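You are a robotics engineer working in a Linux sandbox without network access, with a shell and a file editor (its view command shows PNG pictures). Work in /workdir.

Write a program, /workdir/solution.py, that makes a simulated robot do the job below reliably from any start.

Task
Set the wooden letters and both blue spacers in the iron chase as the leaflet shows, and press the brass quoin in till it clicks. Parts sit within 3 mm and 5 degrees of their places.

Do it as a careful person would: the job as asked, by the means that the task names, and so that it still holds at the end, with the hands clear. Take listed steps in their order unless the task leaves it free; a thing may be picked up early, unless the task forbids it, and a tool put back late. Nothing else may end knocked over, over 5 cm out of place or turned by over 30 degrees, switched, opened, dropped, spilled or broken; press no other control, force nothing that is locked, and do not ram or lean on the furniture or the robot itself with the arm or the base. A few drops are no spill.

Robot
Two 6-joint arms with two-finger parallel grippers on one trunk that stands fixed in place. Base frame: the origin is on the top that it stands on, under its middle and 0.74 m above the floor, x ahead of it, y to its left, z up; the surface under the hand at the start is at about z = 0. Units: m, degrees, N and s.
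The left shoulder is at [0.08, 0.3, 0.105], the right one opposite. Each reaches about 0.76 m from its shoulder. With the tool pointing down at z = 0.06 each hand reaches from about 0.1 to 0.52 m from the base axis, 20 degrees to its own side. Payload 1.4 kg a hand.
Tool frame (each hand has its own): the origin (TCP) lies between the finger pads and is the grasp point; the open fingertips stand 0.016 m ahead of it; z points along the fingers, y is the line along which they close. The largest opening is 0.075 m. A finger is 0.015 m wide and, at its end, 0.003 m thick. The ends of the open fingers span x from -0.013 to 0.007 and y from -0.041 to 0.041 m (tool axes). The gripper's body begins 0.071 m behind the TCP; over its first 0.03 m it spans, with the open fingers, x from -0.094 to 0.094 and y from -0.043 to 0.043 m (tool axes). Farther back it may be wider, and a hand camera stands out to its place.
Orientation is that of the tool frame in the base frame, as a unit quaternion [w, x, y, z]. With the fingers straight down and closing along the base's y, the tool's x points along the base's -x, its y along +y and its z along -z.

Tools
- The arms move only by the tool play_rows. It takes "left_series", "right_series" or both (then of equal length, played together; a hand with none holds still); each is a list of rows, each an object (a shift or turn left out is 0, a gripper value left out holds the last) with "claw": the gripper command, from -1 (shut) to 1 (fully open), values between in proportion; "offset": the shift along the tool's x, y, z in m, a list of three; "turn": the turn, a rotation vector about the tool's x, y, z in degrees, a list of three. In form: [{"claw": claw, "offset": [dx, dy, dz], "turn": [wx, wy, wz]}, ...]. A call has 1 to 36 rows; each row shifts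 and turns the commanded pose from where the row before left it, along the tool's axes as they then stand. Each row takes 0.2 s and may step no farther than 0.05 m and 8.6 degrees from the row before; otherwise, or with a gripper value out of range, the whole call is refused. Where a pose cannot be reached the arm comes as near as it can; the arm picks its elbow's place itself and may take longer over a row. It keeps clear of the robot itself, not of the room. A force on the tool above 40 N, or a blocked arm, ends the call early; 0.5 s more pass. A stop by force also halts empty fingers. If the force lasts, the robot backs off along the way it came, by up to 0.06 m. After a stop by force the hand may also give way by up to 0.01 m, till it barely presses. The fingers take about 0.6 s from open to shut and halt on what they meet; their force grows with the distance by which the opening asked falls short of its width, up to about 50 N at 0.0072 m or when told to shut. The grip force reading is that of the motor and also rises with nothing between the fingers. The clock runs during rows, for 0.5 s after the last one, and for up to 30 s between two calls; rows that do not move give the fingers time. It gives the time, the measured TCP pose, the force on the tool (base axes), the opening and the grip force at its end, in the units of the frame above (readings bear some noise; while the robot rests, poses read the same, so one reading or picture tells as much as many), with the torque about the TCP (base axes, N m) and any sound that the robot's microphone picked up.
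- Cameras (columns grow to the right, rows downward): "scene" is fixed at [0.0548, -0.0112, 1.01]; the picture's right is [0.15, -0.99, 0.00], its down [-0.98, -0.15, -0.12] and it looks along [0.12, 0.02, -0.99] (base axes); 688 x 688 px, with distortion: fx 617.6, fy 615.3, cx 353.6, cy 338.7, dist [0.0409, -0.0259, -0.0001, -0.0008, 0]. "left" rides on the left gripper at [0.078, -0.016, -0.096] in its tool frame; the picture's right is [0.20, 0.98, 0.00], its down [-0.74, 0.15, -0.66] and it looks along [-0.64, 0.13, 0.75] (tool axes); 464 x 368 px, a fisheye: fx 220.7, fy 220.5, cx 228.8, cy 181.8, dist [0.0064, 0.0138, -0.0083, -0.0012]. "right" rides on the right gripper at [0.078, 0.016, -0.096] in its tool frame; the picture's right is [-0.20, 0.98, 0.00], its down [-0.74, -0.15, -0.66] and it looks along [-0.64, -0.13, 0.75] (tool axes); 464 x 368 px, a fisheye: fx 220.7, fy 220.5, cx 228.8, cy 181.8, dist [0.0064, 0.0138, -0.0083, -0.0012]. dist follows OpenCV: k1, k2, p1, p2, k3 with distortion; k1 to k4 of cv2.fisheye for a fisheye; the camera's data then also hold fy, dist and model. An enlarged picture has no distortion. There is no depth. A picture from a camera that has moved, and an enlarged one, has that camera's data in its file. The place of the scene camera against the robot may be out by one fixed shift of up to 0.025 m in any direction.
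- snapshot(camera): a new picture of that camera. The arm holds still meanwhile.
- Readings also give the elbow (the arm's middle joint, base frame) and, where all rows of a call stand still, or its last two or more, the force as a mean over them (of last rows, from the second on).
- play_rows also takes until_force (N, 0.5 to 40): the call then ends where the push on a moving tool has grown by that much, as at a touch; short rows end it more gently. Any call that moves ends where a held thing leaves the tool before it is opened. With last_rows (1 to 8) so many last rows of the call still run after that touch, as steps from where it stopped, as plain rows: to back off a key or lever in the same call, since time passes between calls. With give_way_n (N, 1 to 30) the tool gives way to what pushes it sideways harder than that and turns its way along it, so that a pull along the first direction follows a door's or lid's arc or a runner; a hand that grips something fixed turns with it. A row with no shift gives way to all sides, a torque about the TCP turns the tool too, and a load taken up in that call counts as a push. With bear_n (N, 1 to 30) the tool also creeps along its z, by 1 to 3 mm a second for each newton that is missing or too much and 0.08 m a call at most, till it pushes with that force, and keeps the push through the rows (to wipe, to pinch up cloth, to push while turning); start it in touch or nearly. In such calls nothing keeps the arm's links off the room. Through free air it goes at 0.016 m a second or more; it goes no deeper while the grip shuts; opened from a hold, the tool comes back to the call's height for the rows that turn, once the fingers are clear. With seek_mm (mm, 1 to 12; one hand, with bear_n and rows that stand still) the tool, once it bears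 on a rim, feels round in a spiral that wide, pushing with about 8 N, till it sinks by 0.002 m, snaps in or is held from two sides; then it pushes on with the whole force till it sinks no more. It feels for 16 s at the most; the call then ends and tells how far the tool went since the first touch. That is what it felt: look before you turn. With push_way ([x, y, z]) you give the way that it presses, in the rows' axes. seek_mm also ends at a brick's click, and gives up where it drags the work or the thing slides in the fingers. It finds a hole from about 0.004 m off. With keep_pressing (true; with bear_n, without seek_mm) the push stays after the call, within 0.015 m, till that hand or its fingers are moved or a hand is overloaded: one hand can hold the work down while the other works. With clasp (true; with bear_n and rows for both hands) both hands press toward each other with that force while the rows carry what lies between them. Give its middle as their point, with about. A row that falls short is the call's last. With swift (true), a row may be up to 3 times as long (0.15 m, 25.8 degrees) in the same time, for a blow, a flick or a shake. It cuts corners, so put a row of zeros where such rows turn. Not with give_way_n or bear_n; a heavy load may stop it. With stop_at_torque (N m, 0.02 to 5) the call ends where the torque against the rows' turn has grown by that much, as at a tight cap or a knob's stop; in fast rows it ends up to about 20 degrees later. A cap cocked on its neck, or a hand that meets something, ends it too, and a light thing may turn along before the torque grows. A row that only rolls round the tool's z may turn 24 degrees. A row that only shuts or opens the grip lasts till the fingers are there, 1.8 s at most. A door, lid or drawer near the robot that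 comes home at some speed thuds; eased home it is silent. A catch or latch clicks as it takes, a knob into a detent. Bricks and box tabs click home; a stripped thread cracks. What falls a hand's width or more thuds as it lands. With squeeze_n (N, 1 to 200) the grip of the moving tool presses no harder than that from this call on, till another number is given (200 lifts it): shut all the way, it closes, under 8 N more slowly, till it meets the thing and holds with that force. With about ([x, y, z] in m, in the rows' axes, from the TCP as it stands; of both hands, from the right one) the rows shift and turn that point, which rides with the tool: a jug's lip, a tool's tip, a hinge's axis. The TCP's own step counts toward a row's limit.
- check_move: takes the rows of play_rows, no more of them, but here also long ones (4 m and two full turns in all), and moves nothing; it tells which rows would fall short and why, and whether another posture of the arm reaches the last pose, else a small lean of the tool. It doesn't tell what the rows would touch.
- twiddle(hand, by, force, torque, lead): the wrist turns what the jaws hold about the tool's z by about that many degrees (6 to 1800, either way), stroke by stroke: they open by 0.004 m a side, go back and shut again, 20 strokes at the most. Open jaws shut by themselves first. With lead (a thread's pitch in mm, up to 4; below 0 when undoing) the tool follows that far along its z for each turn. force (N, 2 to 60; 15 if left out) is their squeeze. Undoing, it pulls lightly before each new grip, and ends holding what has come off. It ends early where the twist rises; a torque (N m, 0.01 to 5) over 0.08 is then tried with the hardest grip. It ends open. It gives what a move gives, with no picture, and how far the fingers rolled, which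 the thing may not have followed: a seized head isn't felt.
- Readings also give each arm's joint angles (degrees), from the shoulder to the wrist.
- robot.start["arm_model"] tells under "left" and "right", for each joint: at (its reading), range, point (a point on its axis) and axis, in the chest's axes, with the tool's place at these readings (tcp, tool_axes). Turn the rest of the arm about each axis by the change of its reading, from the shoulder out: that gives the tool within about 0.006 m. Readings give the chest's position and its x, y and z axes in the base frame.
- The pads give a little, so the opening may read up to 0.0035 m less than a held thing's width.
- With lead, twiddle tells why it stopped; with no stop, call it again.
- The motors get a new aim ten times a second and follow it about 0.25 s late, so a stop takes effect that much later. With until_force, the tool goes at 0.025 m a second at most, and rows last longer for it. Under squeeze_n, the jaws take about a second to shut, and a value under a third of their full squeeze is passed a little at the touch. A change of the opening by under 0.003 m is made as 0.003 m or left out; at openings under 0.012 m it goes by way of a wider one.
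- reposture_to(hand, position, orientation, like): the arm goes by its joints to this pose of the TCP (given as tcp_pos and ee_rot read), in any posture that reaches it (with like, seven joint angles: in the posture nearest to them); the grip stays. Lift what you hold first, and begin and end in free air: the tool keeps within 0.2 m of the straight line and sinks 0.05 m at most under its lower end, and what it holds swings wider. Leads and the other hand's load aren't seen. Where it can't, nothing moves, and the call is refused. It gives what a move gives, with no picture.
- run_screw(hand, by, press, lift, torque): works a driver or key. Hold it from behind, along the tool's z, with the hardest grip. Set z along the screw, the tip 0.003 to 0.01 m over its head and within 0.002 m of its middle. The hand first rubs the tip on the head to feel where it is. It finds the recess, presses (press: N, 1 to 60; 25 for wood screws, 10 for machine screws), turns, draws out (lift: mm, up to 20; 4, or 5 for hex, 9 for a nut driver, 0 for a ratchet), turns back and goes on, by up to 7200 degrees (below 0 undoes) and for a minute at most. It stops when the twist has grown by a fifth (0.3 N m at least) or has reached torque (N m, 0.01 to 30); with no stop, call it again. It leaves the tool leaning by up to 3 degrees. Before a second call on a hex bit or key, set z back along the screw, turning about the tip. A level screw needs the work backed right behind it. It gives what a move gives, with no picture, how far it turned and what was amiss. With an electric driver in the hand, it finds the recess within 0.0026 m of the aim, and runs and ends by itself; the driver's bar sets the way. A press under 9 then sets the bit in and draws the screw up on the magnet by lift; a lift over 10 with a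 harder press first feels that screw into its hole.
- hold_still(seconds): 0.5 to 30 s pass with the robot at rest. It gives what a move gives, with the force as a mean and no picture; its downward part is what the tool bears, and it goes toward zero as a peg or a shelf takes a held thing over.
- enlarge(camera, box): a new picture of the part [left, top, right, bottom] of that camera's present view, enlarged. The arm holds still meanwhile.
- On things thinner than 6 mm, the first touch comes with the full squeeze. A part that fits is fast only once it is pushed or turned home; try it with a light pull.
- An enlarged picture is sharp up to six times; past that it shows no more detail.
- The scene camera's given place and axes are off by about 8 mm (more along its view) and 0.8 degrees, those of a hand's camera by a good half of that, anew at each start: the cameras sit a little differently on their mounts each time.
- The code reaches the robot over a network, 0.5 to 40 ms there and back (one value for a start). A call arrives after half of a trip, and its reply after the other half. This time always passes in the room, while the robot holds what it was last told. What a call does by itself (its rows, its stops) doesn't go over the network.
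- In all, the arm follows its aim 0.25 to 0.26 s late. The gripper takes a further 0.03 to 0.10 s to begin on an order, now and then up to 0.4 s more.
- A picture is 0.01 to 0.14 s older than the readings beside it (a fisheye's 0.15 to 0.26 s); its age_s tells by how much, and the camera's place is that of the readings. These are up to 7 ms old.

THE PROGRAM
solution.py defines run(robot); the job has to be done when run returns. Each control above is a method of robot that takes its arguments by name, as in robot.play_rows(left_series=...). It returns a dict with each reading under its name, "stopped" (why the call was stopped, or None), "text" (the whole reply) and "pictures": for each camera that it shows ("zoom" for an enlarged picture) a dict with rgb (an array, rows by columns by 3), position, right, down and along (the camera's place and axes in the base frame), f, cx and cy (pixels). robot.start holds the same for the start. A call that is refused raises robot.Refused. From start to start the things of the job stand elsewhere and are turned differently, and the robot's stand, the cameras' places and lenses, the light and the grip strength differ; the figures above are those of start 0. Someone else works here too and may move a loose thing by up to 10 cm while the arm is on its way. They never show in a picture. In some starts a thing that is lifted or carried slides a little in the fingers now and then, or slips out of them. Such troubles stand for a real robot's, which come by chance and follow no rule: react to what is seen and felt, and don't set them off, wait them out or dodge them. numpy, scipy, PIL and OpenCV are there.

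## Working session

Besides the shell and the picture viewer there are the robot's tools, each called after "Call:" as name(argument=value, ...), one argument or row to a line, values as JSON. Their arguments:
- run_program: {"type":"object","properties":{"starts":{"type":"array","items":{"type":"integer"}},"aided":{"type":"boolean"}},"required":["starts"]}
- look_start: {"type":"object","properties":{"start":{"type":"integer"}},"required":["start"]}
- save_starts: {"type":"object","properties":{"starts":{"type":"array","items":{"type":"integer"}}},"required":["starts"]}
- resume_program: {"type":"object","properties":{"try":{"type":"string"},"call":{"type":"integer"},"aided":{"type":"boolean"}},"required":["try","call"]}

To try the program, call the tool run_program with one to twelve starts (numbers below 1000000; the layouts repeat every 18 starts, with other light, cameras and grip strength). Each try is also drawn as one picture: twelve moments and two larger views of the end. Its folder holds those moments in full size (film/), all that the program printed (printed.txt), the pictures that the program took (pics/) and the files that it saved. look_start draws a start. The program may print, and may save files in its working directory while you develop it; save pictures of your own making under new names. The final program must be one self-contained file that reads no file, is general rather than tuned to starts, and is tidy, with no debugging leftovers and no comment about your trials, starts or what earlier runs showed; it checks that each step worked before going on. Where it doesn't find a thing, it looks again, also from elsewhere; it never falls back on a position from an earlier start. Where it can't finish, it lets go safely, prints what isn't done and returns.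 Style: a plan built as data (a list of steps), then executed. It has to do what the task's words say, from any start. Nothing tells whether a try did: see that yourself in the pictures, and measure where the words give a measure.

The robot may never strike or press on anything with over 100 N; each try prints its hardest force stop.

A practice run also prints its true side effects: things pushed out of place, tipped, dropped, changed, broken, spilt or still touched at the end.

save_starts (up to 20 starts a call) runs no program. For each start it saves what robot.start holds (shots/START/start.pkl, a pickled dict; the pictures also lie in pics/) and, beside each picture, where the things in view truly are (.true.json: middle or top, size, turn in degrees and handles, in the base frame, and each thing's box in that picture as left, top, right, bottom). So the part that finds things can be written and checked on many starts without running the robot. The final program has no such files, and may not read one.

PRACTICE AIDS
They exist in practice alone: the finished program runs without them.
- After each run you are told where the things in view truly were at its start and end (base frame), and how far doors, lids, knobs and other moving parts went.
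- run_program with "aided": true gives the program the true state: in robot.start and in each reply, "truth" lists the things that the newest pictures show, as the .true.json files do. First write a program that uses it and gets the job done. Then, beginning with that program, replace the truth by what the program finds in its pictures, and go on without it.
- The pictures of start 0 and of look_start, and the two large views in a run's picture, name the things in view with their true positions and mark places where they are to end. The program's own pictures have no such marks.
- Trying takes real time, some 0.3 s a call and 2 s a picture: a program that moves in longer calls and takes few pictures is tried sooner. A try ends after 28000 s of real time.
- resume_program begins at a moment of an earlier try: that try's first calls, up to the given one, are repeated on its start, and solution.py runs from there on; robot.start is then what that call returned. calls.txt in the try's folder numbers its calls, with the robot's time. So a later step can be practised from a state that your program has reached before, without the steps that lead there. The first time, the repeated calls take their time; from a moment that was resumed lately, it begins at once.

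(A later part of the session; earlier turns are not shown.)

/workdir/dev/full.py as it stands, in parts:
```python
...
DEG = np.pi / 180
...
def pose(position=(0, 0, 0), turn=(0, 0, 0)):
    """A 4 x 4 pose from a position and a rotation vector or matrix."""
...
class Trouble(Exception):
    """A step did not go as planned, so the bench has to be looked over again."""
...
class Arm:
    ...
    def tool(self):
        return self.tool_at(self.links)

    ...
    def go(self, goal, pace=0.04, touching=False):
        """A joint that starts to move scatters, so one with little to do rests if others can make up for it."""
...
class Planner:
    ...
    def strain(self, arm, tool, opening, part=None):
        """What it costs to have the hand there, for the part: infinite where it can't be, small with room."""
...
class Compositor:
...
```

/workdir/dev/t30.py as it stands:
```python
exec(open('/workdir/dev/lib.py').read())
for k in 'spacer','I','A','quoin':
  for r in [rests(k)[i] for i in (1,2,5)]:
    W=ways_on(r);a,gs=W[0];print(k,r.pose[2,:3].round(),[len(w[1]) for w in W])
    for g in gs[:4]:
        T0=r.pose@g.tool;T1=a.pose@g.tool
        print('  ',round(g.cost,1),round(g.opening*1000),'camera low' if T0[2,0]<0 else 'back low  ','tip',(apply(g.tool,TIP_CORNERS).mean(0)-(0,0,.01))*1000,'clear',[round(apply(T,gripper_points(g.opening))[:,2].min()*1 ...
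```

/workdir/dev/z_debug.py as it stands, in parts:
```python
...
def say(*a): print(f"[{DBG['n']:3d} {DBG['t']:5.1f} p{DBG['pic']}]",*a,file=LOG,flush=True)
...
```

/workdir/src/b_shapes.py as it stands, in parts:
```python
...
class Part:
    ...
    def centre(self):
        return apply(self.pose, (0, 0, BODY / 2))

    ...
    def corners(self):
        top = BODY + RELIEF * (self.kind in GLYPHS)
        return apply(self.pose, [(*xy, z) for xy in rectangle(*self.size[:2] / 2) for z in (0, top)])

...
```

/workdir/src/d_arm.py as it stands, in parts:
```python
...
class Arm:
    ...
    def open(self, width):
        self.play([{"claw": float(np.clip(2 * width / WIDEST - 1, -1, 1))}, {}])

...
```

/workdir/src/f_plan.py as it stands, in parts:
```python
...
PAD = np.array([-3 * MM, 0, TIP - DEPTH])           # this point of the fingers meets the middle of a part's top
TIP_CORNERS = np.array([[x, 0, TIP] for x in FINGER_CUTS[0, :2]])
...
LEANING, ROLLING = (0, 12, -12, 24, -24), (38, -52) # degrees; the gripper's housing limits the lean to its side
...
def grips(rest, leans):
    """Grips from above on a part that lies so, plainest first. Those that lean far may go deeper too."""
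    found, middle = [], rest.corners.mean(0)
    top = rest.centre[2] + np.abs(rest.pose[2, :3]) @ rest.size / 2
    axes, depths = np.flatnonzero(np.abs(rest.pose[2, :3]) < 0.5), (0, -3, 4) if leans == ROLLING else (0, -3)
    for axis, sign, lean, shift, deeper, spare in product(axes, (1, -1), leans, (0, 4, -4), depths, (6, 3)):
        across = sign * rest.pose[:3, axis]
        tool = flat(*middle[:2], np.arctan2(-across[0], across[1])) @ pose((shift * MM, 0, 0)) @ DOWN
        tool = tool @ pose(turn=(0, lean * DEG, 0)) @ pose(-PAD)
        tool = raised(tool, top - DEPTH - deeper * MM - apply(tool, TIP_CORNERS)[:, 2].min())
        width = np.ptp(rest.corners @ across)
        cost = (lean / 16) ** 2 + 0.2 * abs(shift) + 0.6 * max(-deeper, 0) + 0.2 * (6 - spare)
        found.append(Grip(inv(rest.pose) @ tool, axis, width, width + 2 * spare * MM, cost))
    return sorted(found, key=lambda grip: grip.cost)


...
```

```bash
cd /workdir; python3 - <<'E'
def sub(f,a,b):
    s=open(f).read();assert s.count(a)==1,(f,a,s.count(a));open(f,'w').write(s.replace(a,b))
f='src/f_plan.py'
sub(f,'''    """Grips from above on a part that lies so, plainest first. Those that lean far may go deeper too."""
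    found, middle = [], rest.corners.mean(0)
    top = rest.centre[2] + np.abs(rest.pose[2, :3]) @ rest.size / 2
    axes, depths = np.flatnonzero(np.abs(rest.pose[2, :3]) < 0.5), (0, -3, 4) if leans == ROLLING else (0, -3)
''','''    """Grips from above on a part that lies so, plainest first.
    Those that lean far aim the very tips at its middle, and may go deeper too."""
    found, middle = [], rest.corners.mean(0)
    top = rest.centre[2] + np.abs(rest.pose[2, :3]) @ rest.size / 2
    axes = np.flatnonzero(np.abs(rest.pose[2, :3]) < 0.5)
    point, depths = (TIP_CORNERS.mean(0), (0, -3, 4)) if leans == ROLLING else (PAD, (0, -3))
''')
sub(f,"@ pose(-PAD)","@ pose(-point)")
E
sed -i 's/for g in gs\[:4\]/for g in gs[:3]/; s/\[round(apply(T,gripper_points(g.opening))\[:,2\].min()\*1000,1) for T in (T0,T1)\]/np.array([apply(T,gripper_points(g.opening))[:,2].min()*1000 for T in (T0,T1)])/' dev/t30.py; python3 dev/t30.py
```

```text
spacer [-1.  0.  0.] [18, 240]
   5.6 48 back low   tip [-6.1  0.   0. ] clear [8.95 3.32]
   5.6 48 back low   tip [-2.1  0.   0. ] clear [4.95 3.32]
   6.2 42 back low   tip [-6.1  0.   0. ] clear [8.95 3.32]
spacer [0. 1. 0.] [18, 240]
   5.6 34 back low   tip [ 0.  13.1  0. ] clear [22.95  3.32]
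   5.6 34 back low   tip [ 0.   9.1 -0. ] clear [18.95  3.32]
   6.2 28 back low   tip [ 0.  13.1  0. ] clear [22.95  3.32]
spacer [ 0.  0. -1.] [24, 36, 24, 36, 240]
   5.6 48 back low   tip [-0.   0.  -5.1] clear [6.95 4.32]
   5.6 48 back low   tip [-0.   0.  -1.1] clear [2.95 4.32]
   6.2 42 back low   tip [-0.   0.  -5.1] clear [6.95 4.32]
I [-1.  0.  0.] [24, 240]
   5.6 48 back low   tip [-1.   0.   1.4] clear [-1.25  4.72]
   5.6 48 back low   tip [3.  0.  1.4] clear [-5.25  4.72]
   6.2 42 back low   tip [-1.   0.   1.4] clear [-1.25  4.72]
I [0. 1. 0.] [24, 240]
   5.6 24 back low   tip [ 0.  13.1  1.4] clear [22.95  4.72]
   5.6 24 back low   tip [0.  9.1 1.4] clear [18.95  4.72]
   6.2 18 back low   tip [ 0.  13.1  1.4] clear [22.95  4.72]
I [ 0.  0. -1.] [6, 36, 6, 36, 240]
   6.4 48 back low   tip [-4.   0.  -5.1] clear [9.75 3.22]
   6.4 48 back low   tip [-4.   0.  -1.1] clear [5.75 3.22]
   7.0 42 back low   tip [-4.   0.  -5.1] clear [9.75 3.22]
A [-1.  0.  0.] [24, 240]
   5.6 48 back low   tip [-9.8  0.   1.4] clear [16.35  4.72]
   5.6 48 back low   tip [-5.8  0.   1.4] clear [12.35  4.72]
   6.2 42 back low   tip [-9.8  0.   1.4] clear [16.35  4.72]
A [0. 1. 0.] [24, 240]
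   5.6 41 back low   tip [ 0.  13.1  1.4] clear [22.95  4.72]
   5.6 41 back low   tip [0.  9.1 1.4] clear [18.95  4.72]
   6.2 35 back low   tip [ 0.  13.1  1.4] clear [22.95  4.72]
A [ 0.  0. -1.] [36, 36, 36, 36, 240]
   5.6 48 back low   tip [-0.   0.  -5.1] clear [9.75 8.02]
   5.6 48 back low   tip [-0.   0.  -1.1] clear [5.75 8.02]
   6.2 42 back low   tip [-0.   0.  -5.1] clear [9.75 8.02]
quoin [-1.  0.  0.] [18, 240]
   5.6 48 back low   tip [-5.1  0.   0. ] clear [6.95 3.32]
   5.6 48 back low   tip [-1.1  0.   0. ] clear [2.95 3.32]
   6.2 42 back low   tip [-5.1  0.   0. ] clear [6.95 3.32]
quoin [0. 1. 0.] [18, 240]
   5.6 32 back low   tip [ 0.  13.1  0. ] clear [22.95  3.32]
   5.6 32 back low   tip [ 0.   9.1 -0. ] clear [18.95  3.32]
   6.2 26 back low   tip [ 0.  13.1  0. ] clear [22.95  3.32]
quoin [ 0.  0. -1.] [18, 36, 18, 36, 240]
   5.6 48 back low   tip [-0.   0.  -5.1] clear [6.95 3.32]
   5.6 48 back low   tip [-0.   0.  -1.1] clear [2.95 3.32]
   6.2 42 back low   tip [-0.   0.  -5.1] clear [6.95 3.32]
```

```bash
cd /workdir; cat > dev/inj_drop.py <<'E'
_sh=Compositor.see_held;INJ=dict(n=0,rng=None,moves=0)
def _see_held(s,arm):
    r=_sh(s,arm)
    if INJ['rng'] is None:INJ['rng']=np.random.default_rng(int(abs(s.bench.chase.pose[:2,3].sum())*1e6))
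    g=INJ['rng']
    if INJ['n']<4 and arm.tool[2,3]>0.055 and arm.tool[2,2]<-0.85 and g.random()<0.16:
        INJ['n']+=1
        for _ in range(50):
            T=pose((*g.uniform(-0.03,0.03,2),0))@arm.tool;T[2,3]=g.uniform(0.075,0.1)
            T=T@pose(turn=(g.uniform(-40,40)*DEG,g.uniform(-55,38)*DEG,0))
            if s.planner.strain(arm,T,0.06)<2:break
        else:T=arm.tool
        arm.go(T);arm.open(arm.opening+0.015)
        say('INJECT drop',arm.held.kind,T[:3,3]*1000)
        raise Trouble('dropped')
    return r
Compositor.see_held=_see_held
E
cat > build.sh <<'E'
#!/bin/bash
# ./build.sh [dev [inject-file]]
cd /workdir
if [ "$1" = dev ]; then
  cat src/[a-y]_*.py > dev/full.py
  cat dev/full.py dev/z_debug.py $2 > solution.py
else cat src/[a-y]_*.py > solution.py; fi
python3 -c "exec(open('solution.py').read())"
E
./build.sh dev dev/inj_drop.py
```

```text
(no output)
```

Call:
run_program(
  starts=[12,13,2,5,7,9],
  aided=true,
)

```text
start 12: the program ran to its end; ended at 1409 s after 830 calls; force stops 0; side effects: none; picture: runs/026_start12/film.png
truly, at the start (base frame, m): blue spacer middle [0.311, 0.173, 0.01], turned 34.0 degrees; letter e block middle [0.298, 0.028, 0.012], turned 117.0 degrees; letter l block middle [0.132, -0.049, 0.012], turned -42.0 degrees; letter i block middle [0.173, -0.187, 0.012], turned -16.0 degrees; letter g block middle [0.39, 0.216, 0.012], turned 75.0 degrees; letter a block middle [0.276, 0.337, 0.012], turned -30.0 degrees; letter r block middle [0.375, 0.07, 0.012], turned -176.0 degrees; letter f block middle [0.279, 0.276, 0.012], turned -37.0 degrees; blue spacer middle [0.321, -0.173, 0.01], turned -157.0 degrees; spring quoin middle [0.334, -0.052, 0.01], turned 74.0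 degrees; paper fence middle [0.377, 0.41, 0.008], turned -90.0 degrees; thumb nut middle [0.292, 0.405, 0.008], turned -90.0 degrees; bearing cap middle [0.392, 0.47, 0.008], turned -93.0 degrees; bearing block middle [0.298, 0.47, 0.018], turned -88.0 degrees; leaflet middle [0.559, 0.119, 0.133], turned -97.0 degrees; thumb nut middle [0.207, 0.405, 0.008], turned -90.0 degrees
truly, at the end (base frame, m): blue spacer middle [0.227, 0.178, 0.016], turned -90.0 degrees; letter e block middle [0.227, 0.156, 0.018], turned -90.0 degrees; letter l block middle [0.227, 0.136, 0.018], turned -90.0 degrees; letter i block middle [0.227, 0.12, 0.018], turned 90.0 degrees; letter g block middle [0.227, 0.1, 0.018], turned -90.0 degrees; letter a block middle [0.227, 0.072, 0.018], turned -90.0 degrees; letter r block middle [0.227, 0.045, 0.018], turned -90.0 degrees; letter f block middle [0.227, 0.024, 0.018], turned -90.0 degrees; blue spacer middle [0.227, 0.004, 0.016], turned -90.0 degrees; spring quoin middle [0.227, -0.019, 0.016], turned 90.0 degrees; bearing block middle [0.206, 0.53, 0.018], turned -92.0 degrees; bearing block middle [0.206, 0.47, 0.018], turned -92.0 degrees; bearing block middle [0.298, 0.53, 0.018], turned -88.0 degrees; bearing block middle [0.298, 0.47, 0.018], turned -88.0 degrees; thumb nut middle [0.207, 0.405, 0.008], turned -90.0 degrees; thumb nut middle [0.292, 0.405, 0.008], turned -90.0 degrees
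set the L in place 3: dropped
set the L in place 3: dropped
set the L in place 3: the right arm stopped: out of reach
set the L in place 3: dropped
set the A in place 6: dropped
set the A in place 6: the left arm stopped: out of reach
stand back: the left arm stopped: out of reach
set the A in place 6: the left arm stopped: out of reach
stand back: the left arm stopped: out of reach
stand back: the left arm stopped: out of reach
Done.

start 13: the program ran to its end; ended at 1091 s after 684 calls; force stops 0; side effects: none; picture: runs/026_start13/film.png
truly, at the start (base frame, m): blue spacer middle [0.193, 0.041, 0.01], turned 143.0 degrees; letter e block middle [0.467, 0.09, 0.012], turned -20.0 degrees; letter l block middle [0.212, -0.171, 0.012], turned 3.0 degrees; letter i block middle [0.212, -0.011, 0.012], turned 114.0 degrees; letter g block middle [0.455, 0.241, 0.012], turned -27.0 degrees; letter a block middle [0.138, 0.198, 0.012], turned 105.0 degrees; letter r block middle [0.417, -0.026, 0.012], turned 68.0 degrees; letter f block middle [0.337, 0.141, 0.012], turned 174.0 degrees; blue spacer middle [0.254, -0.208, 0.01], turned 15.0 degrees; spring quoin middle [0.363, 0.047, 0.01], turned 78.0 degrees; paper fence middle [0.427, 0.46, 0.008], turned -90.0 degrees; thumb nut middle [0.342, 0.455, 0.008], turned -90.0 degrees; thumb nut middle [0.257, 0.455, 0.008], turned -90.0 degrees; bearing block middle [0.348, 0.52, 0.018], turned -88.0 degrees; bearing cap middle [0.442, 0.52, 0.008], turned -93.0 degrees; leaflet middle [0.613, 0.124, 0.133], turned -92.0 degrees
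truly, at the end (base frame, m): blue spacer middle [0.277, 0.228, 0.016], turned -90.0 degrees; letter e block middle [0.277, 0.206, 0.018], turned -90.0 degrees; letter l block middle [0.277, 0.186, 0.018], turned -90.0 degrees; letter i block middle [0.277, 0.17, 0.018], turned 90.0 degrees; letter g block middle [0.277, 0.15, 0.018], turned -90.0 degrees; letter a block middle [0.277, 0.122, 0.018], turned -90.0 degrees; letter r block middle [0.277, 0.095, 0.018], turned -90.0 degrees; letter f block middle [0.277, 0.074, 0.018], turned -90.0 degrees; blue spacer middle [0.277, 0.053, 0.016], turned 90.0 degrees; spring quoin middle [0.277, 0.031, 0.016], turned 90.0 degrees; bearing block middle [0.256, 0.52, 0.018], turned -92.0 degrees; thumb nut middle [0.257, 0.455, 0.008], turned -90.0 degrees; bearing block middle [0.348, 0.52, 0.018], turned -88.0 degrees; thumb nut middle [0.342, 0.455, 0.008], turned -90.0 degrees; bearing cap middle [0.442, 0.52, 0.008], turned -93.0 degrees; paper fence middle [0.427, 0.46, 0.008], turned -90.0 degrees
set the L in place 3: dropped
set the L in place 3: dropped
set the L in place 3: dropped
set the L in place 3: dropped
set the L in place 3: the right arm stopped: out of reach
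Done.

start 2: the program ran to its end; ended at 1104 s after 656 calls; force stops 1, the hardest at 47 N; side effects: none; picture: runs/026_start2/film.png
truly, at the start (base frame, m): blue spacer middle [0.373, 0.196, 0.01], turned -157.0 degrees; letter e block middle [0.387, 0.138, 0.012], turned 46.0 degrees; letter l block middle [0.357, -0.338, 0.012], turned 175.0 degrees; letter i block middle [0.387, -0.158, 0.012], turned -57.0 degrees; letter g block middle [0.208, 0.218, 0.012], turned 66.0 degrees; letter a block middle [0.174, -0.021, 0.012], turned 54.0 degrees; letter r block middle [0.24, -0.28, 0.012], turned -79.0 degrees; letter f block middle [0.371, 0.046, 0.012], turned 168.0 degrees; blue spacer middle [0.364, -0.06, 0.01], turned 146.0 degrees; spring quoin middle [0.264, -0.206, 0.01], turned -73.0 degrees; paper fence middle [0.427, 0.31, 0.008], turned -90.0 degrees; thumb nut middle [0.342, 0.305, 0.008], turned -90.0 degrees; bearing block middle [0.348, 0.37, 0.018], turned -88.0 degrees; bearing cap middle [0.442, 0.37, 0.008], turned -93.0 degrees; bearing block middle [0.348, 0.43, 0.018], turned -88.0 degrees; thumb nut middle [0.257, 0.305, 0.008], turned -90.0 degrees
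truly, at the end (base frame, m): blue spacer middle [0.277, 0.078, 0.016], turned 90.0 degrees; letter e block middle [0.277, 0.056, 0.018], turned -90.0 degrees; letter l block middle [0.277, 0.036, 0.018], turned -90.0 degrees; letter i block middle [0.277, 0.02, 0.018], turned -90.0 degrees; letter g block middle [0.277, 0.0, 0.018], turned -90.0 degrees; letter a block middle [0.277, -0.028, 0.018], turned -90.0 degrees; letter r block middle [0.277, -0.055, 0.018], turned -90.0 degrees; letter f block middle [0.199, 0.115, 0.009], turned -115.0 degrees; blue spacer middle [0.364, -0.06, 0.01], turned 146.0 degrees; spring quoin middle [0.264, -0.206, 0.01], turned -73.0 degrees; bearing block middle [0.256, 0.43, 0.018], turned -92.0 degrees; thumb nut middle [0.257, 0.305, 0.008], turned -90.0 degrees; bearing block middle [0.256, 0.37, 0.018], turned -92.0 degrees; bearing block middle [0.348, 0.43, 0.018], turned -88.0 degrees; thumb nut middle [0.342, 0.305, 0.008], turned -90.0 degrees; gumming roller middle [0.247, 0.876, 0.03], turned -90.0 degrees
set the A in place 6: dropped
set the A in place 6: dropped
set the A in place 6: the left hand did not get to its place
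set the R in place 7: dropped
set the F in place 8: dropped
set the F in place 8: the right arm stopped: stopped in row 10 (right hand): the force on the tool passed its limit at 47 N (the readings are from after the stop); the commanded pose is now the measured one
stand back: there is no room to put the F down
stand back: there is no room to put the F down
stand back: there is no room to put the F down
Not done: set the F in place 8, set the spacer in place 9, set the quoin in place 10, press the quoin in

start 5: the program ran to its end; ended at 982 s after 468 calls; force stops 0; side effects: none; picture: runs/026_start5/film.png
truly, at the start (base frame, m): blue spacer middle [0.135, 0.197, 0.01], turned 162.0 degrees; letter e block middle [0.302, 0.343, 0.012], turned 100.0 degrees; letter l block middle [0.326, -0.164, 0.012], turned 140.0 degrees; letter i block middle [0.348, 0.129, 0.012], turned -50.0 degrees; letter g block middle [0.182, 0.112, 0.012], turned -62.0 degrees; letter a block middle [0.187, 0.195, 0.012], turned 15.0 degrees; letter r block middle [0.159, 0.031, 0.012], turned 92.0 degrees; letter f block middle [0.403, 0.402, 0.012], turned -119.0 degrees; blue spacer middle [0.373, -0.017, 0.01], turned 17.0 degrees; spring quoin middle [0.295, -0.042, 0.01], turned 82.0 degrees; paper fence middle [0.427, 0.46, 0.008], turned -90.0 degrees; thumb nut middle [0.342, 0.455, 0.008], turned -90.0 degrees; leaflet middle [0.583, 0.167, 0.133], turned -84.0 degrees; thumb nut middle [0.257, 0.455, 0.008], turned -90.0 degrees; bearing block middle [0.348, 0.52, 0.018], turned -88.0 degrees; bearing cap middle [0.442, 0.52, 0.008], turned -93.0 degrees
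truly, at the end (base frame, m): blue spacer middle [0.135, 0.197, 0.01], turned 162.0 degrees; letter e block middle [0.21, -0.039, 0.018], turned 32.0 degrees; letter l block middle [0.326, -0.164, 0.012], turned 140.0 degrees; letter i block middle [0.348, 0.129, 0.012], turned -50.0 degrees; letter g block middle [0.182, 0.112, 0.012], turned -62.0 degrees; letter a block middle [0.187, 0.195, 0.012], turned 15.0 degrees; letter r block middle [0.159, 0.031, 0.012], turned 92.0 degrees; letter f block middle [0.403, 0.402, 0.012], turned -119.0 degrees; blue spacer middle [0.277, 0.227, 0.016], turned 90.0 degrees; spring quoin middle [0.295, -0.042, 0.01], turned 82.0 degrees; bearing block middle [0.256, 0.58, 0.018], turned -92.0 degrees; bearing block middle [0.256, 0.52, 0.018], turned -92.0 degrees; thumb nut middle [0.257, 0.455, 0.008], turned -90.0 degrees; bearing block middle [0.348, 0.58, 0.018], turned -88.0 degrees; bearing block middle [0.348, 0.52, 0.018], turned -88.0 degrees; thumb nut middle [0.342, 0.455, 0.008], turned -90.0 degrees
set the spacer in place 1: dropped
set the E in place 2: dropped
set the E in place 2: the E was not found
set the E in place 2: the E was not found
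set the E in place 2: the E was not found
set the E in place 2: the E is not where it was
set the E in place 2: the E was not found
set the E in place 2: the E was not found
set the E in place 2: the E was not found
set the E in place 2: the E was not found
set the E in place 2: the E was not found
set the E in place 2: the E was not found
set the E in place 2: the E is not where it was
Not done: set the E in place 2, set the L in place 3, set the I in place 4, set the G in place 5, set the A in place 6, set the R in place 7, set the F in place 8, set the spacer in place 9, set the quoin in place 10, press the quoin in

start 7: the program ran to its end; ended at 529 s after 282 calls; force stops 0; side effects: none; picture: runs/026_start7/film.png
truly, at the start (base frame, m): blue spacer middle [0.302, 0.012, 0.01], turned -76.0 degrees; letter e block middle [0.276, 0.255, 0.012], turned -119.0 degrees; letter l block middle [0.273, -0.299, 0.012], turned -76.0 degrees; letter i block middle [0.335, 0.341, 0.012], turned 131.0 degrees; letter g block middle [0.396, 0.244, 0.012], turned 114.0 degrees; letter a block middle [0.343, -0.182, 0.012], turned 48.0 degrees; letter r block middle [0.353, 0.157, 0.012], turned -6.0 degrees; letter f block middle [0.389, 0.071, 0.012], turned 158.0 degrees; blue spacer middle [0.361, 0.017, 0.01], turned 116.0 degrees; spring quoin middle [0.288, -0.108, 0.01], turned -111.0 degrees; paper fence middle [0.377, 0.41, 0.008], turned -90.0 degrees; thumb nut middle [0.292, 0.405, 0.008], turned -90.0 degrees; bearing cap middle [0.392, 0.47, 0.008], turned -93.0 degrees; bearing block middle [0.298, 0.47, 0.018], turned -88.0 degrees; thumb nut middle [0.207, 0.405, 0.008], turned -90.0 degrees; bearing cap middle [0.392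, 0.53, 0.008], turned -93.0 degrees
truly, at the end (base frame, m): blue spacer middle [0.302, 0.012, 0.01], turned -76.0 degrees; letter e block middle [0.078, 0.171, 0.011], turned -137.0 degrees; letter l block middle [0.273, -0.299, 0.012], turned -76.0 degrees; letter i block middle [0.335, 0.341, 0.012], turned 131.0 degrees; letter g block middle [0.396, 0.244, 0.012], turned 114.0 degrees; letter a block middle [0.343, -0.182, 0.012], turned 48.0 degrees; letter r block middle [0.353, 0.157, 0.012], turned -6.0 degrees; letter f block middle [0.389, 0.071, 0.012], turned 158.0 degrees; blue spacer middle [0.227, 0.178, 0.016], turned 90.0 degrees; spring quoin middle [0.288, -0.108, 0.01], turned -111.0 degrees; thumb nut middle [0.207, 0.405, 0.008], turned -90.0 degrees; thumb nut middle [0.292, 0.405, 0.008], turned -90.0 degrees; bearing block middle [0.206, 0.47, 0.018], turned -92.0 degrees; bearing block middle [0.298, 0.47, 0.018], turned -88.0 degrees; bearing block middle [0.206, 0.53, 0.018], turned -92.0 degrees; paper fence middle [0.377, 0.41, 0.008], turned -90.0 degrees
set the E in place 2: dropped
set the E in place 2: dropped
set the E in place 2: the left arm stopped: out of reach
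set the E in place 2: the left arm stopped: out of reach
set the E in place 2: the left arm stopped: out of reach
set the E in place 2: the left arm stopped: out of reach
stand back: it found no way there; nothing moved
stand back: it found no way there; nothing moved
stand back: it found no way there; nothing moved
Not done: set the E in place 2, set the L in place 3, set the I in place 4, set the G in place 5, set the A in place 6, set the R in place 7, set the F in place 8, set the spacer in place 9, set the quoin in place 10, press the quoin in

start 9: the program ran to its end; ended at 1528 s after 883 calls; force stops 0; side effects: none; picture: runs/026_start9/film.png
truly, at the start (base frame, m): blue spacer middle [0.407, -0.009, 0.01], turned -130.0 degrees; letter e block middle [0.129, -0.082, 0.012], turned -138.0 degrees; letter l block middle [0.177, 0.086, 0.012], turned 10.0 degrees; letter i block middle [0.091, 0.127, 0.012], turned 146.0 degrees; letter g block middle [0.336, 0.226, 0.012], turned -170.0 degrees; letter a block middle [0.359, 0.119, 0.012], turned 126.0 degrees; letter r block middle [0.229, -0.219, 0.012], turned 150.0 degrees; letter f block middle [0.2, 0.007, 0.012], turned -19.0 degrees; blue spacer middle [0.174, -0.155, 0.01], turned -173.0 degrees; spring quoin middle [0.26, -0.317, 0.01], turned -19.0 degrees; paper fence middle [0.427, 0.36, 0.008], turned -90.0 degrees; thumb nut middle [0.342, 0.355, 0.008], turned -90.0 degrees; bearing block middle [0.348, 0.42, 0.018], turned -88.0 degrees; bearing cap middle [0.442, 0.42, 0.008], turned -93.0 degrees; thumb nut middle [0.257, 0.355, 0.008], turned -90.0 degrees; bearing block middle [0.256, 0.42, 0.018], turned -92.0 degrees
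truly, at the end (base frame, m): blue spacer middle [0.277, 0.128, 0.016], turned -90.0 degrees; letter e block middle [0.277, 0.106, 0.018], turned -90.0 degrees; letter l block middle [0.277, 0.086, 0.018], turned -90.0 degrees; letter i block middle [0.277, 0.07, 0.018], turned 90.0 degrees; letter g block middle [0.277, 0.05, 0.018], turned -90.0 degrees; letter a block middle [0.277, 0.022, 0.018], turned -90.0 degrees; letter r block middle [0.277, -0.005, 0.018], turned -90.0 degrees; letter f block middle [0.277, -0.026, 0.018], turned -90.0 degrees; blue spacer middle [0.277, -0.047, 0.016], turned 89.0 degrees; spring quoin middle [0.277, -0.069, 0.016], turned 89.0 degrees; bearing block middle [0.256, 0.42, 0.018], turned -92.0 degrees; bearing block middle [0.348, 0.42, 0.018], turned -88.0 degrees; thumb nut middle [0.257, 0.355, 0.008], turned -90.0 degrees; thumb nut middle [0.342, 0.355, 0.008], turned -90.0 degrees; bearing cap middle [0.442, 0.42, 0.008], turned -93.0 degrees; paper fence middle [0.427, 0.36, 0.008], turned -90.0 degrees
set the G in place 5: dropped
set the A in place 6: the A is not where it was
set the A in place 6: dropped
set the A in place 6: dropped
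set the R in place 7: dropped
Done.
```

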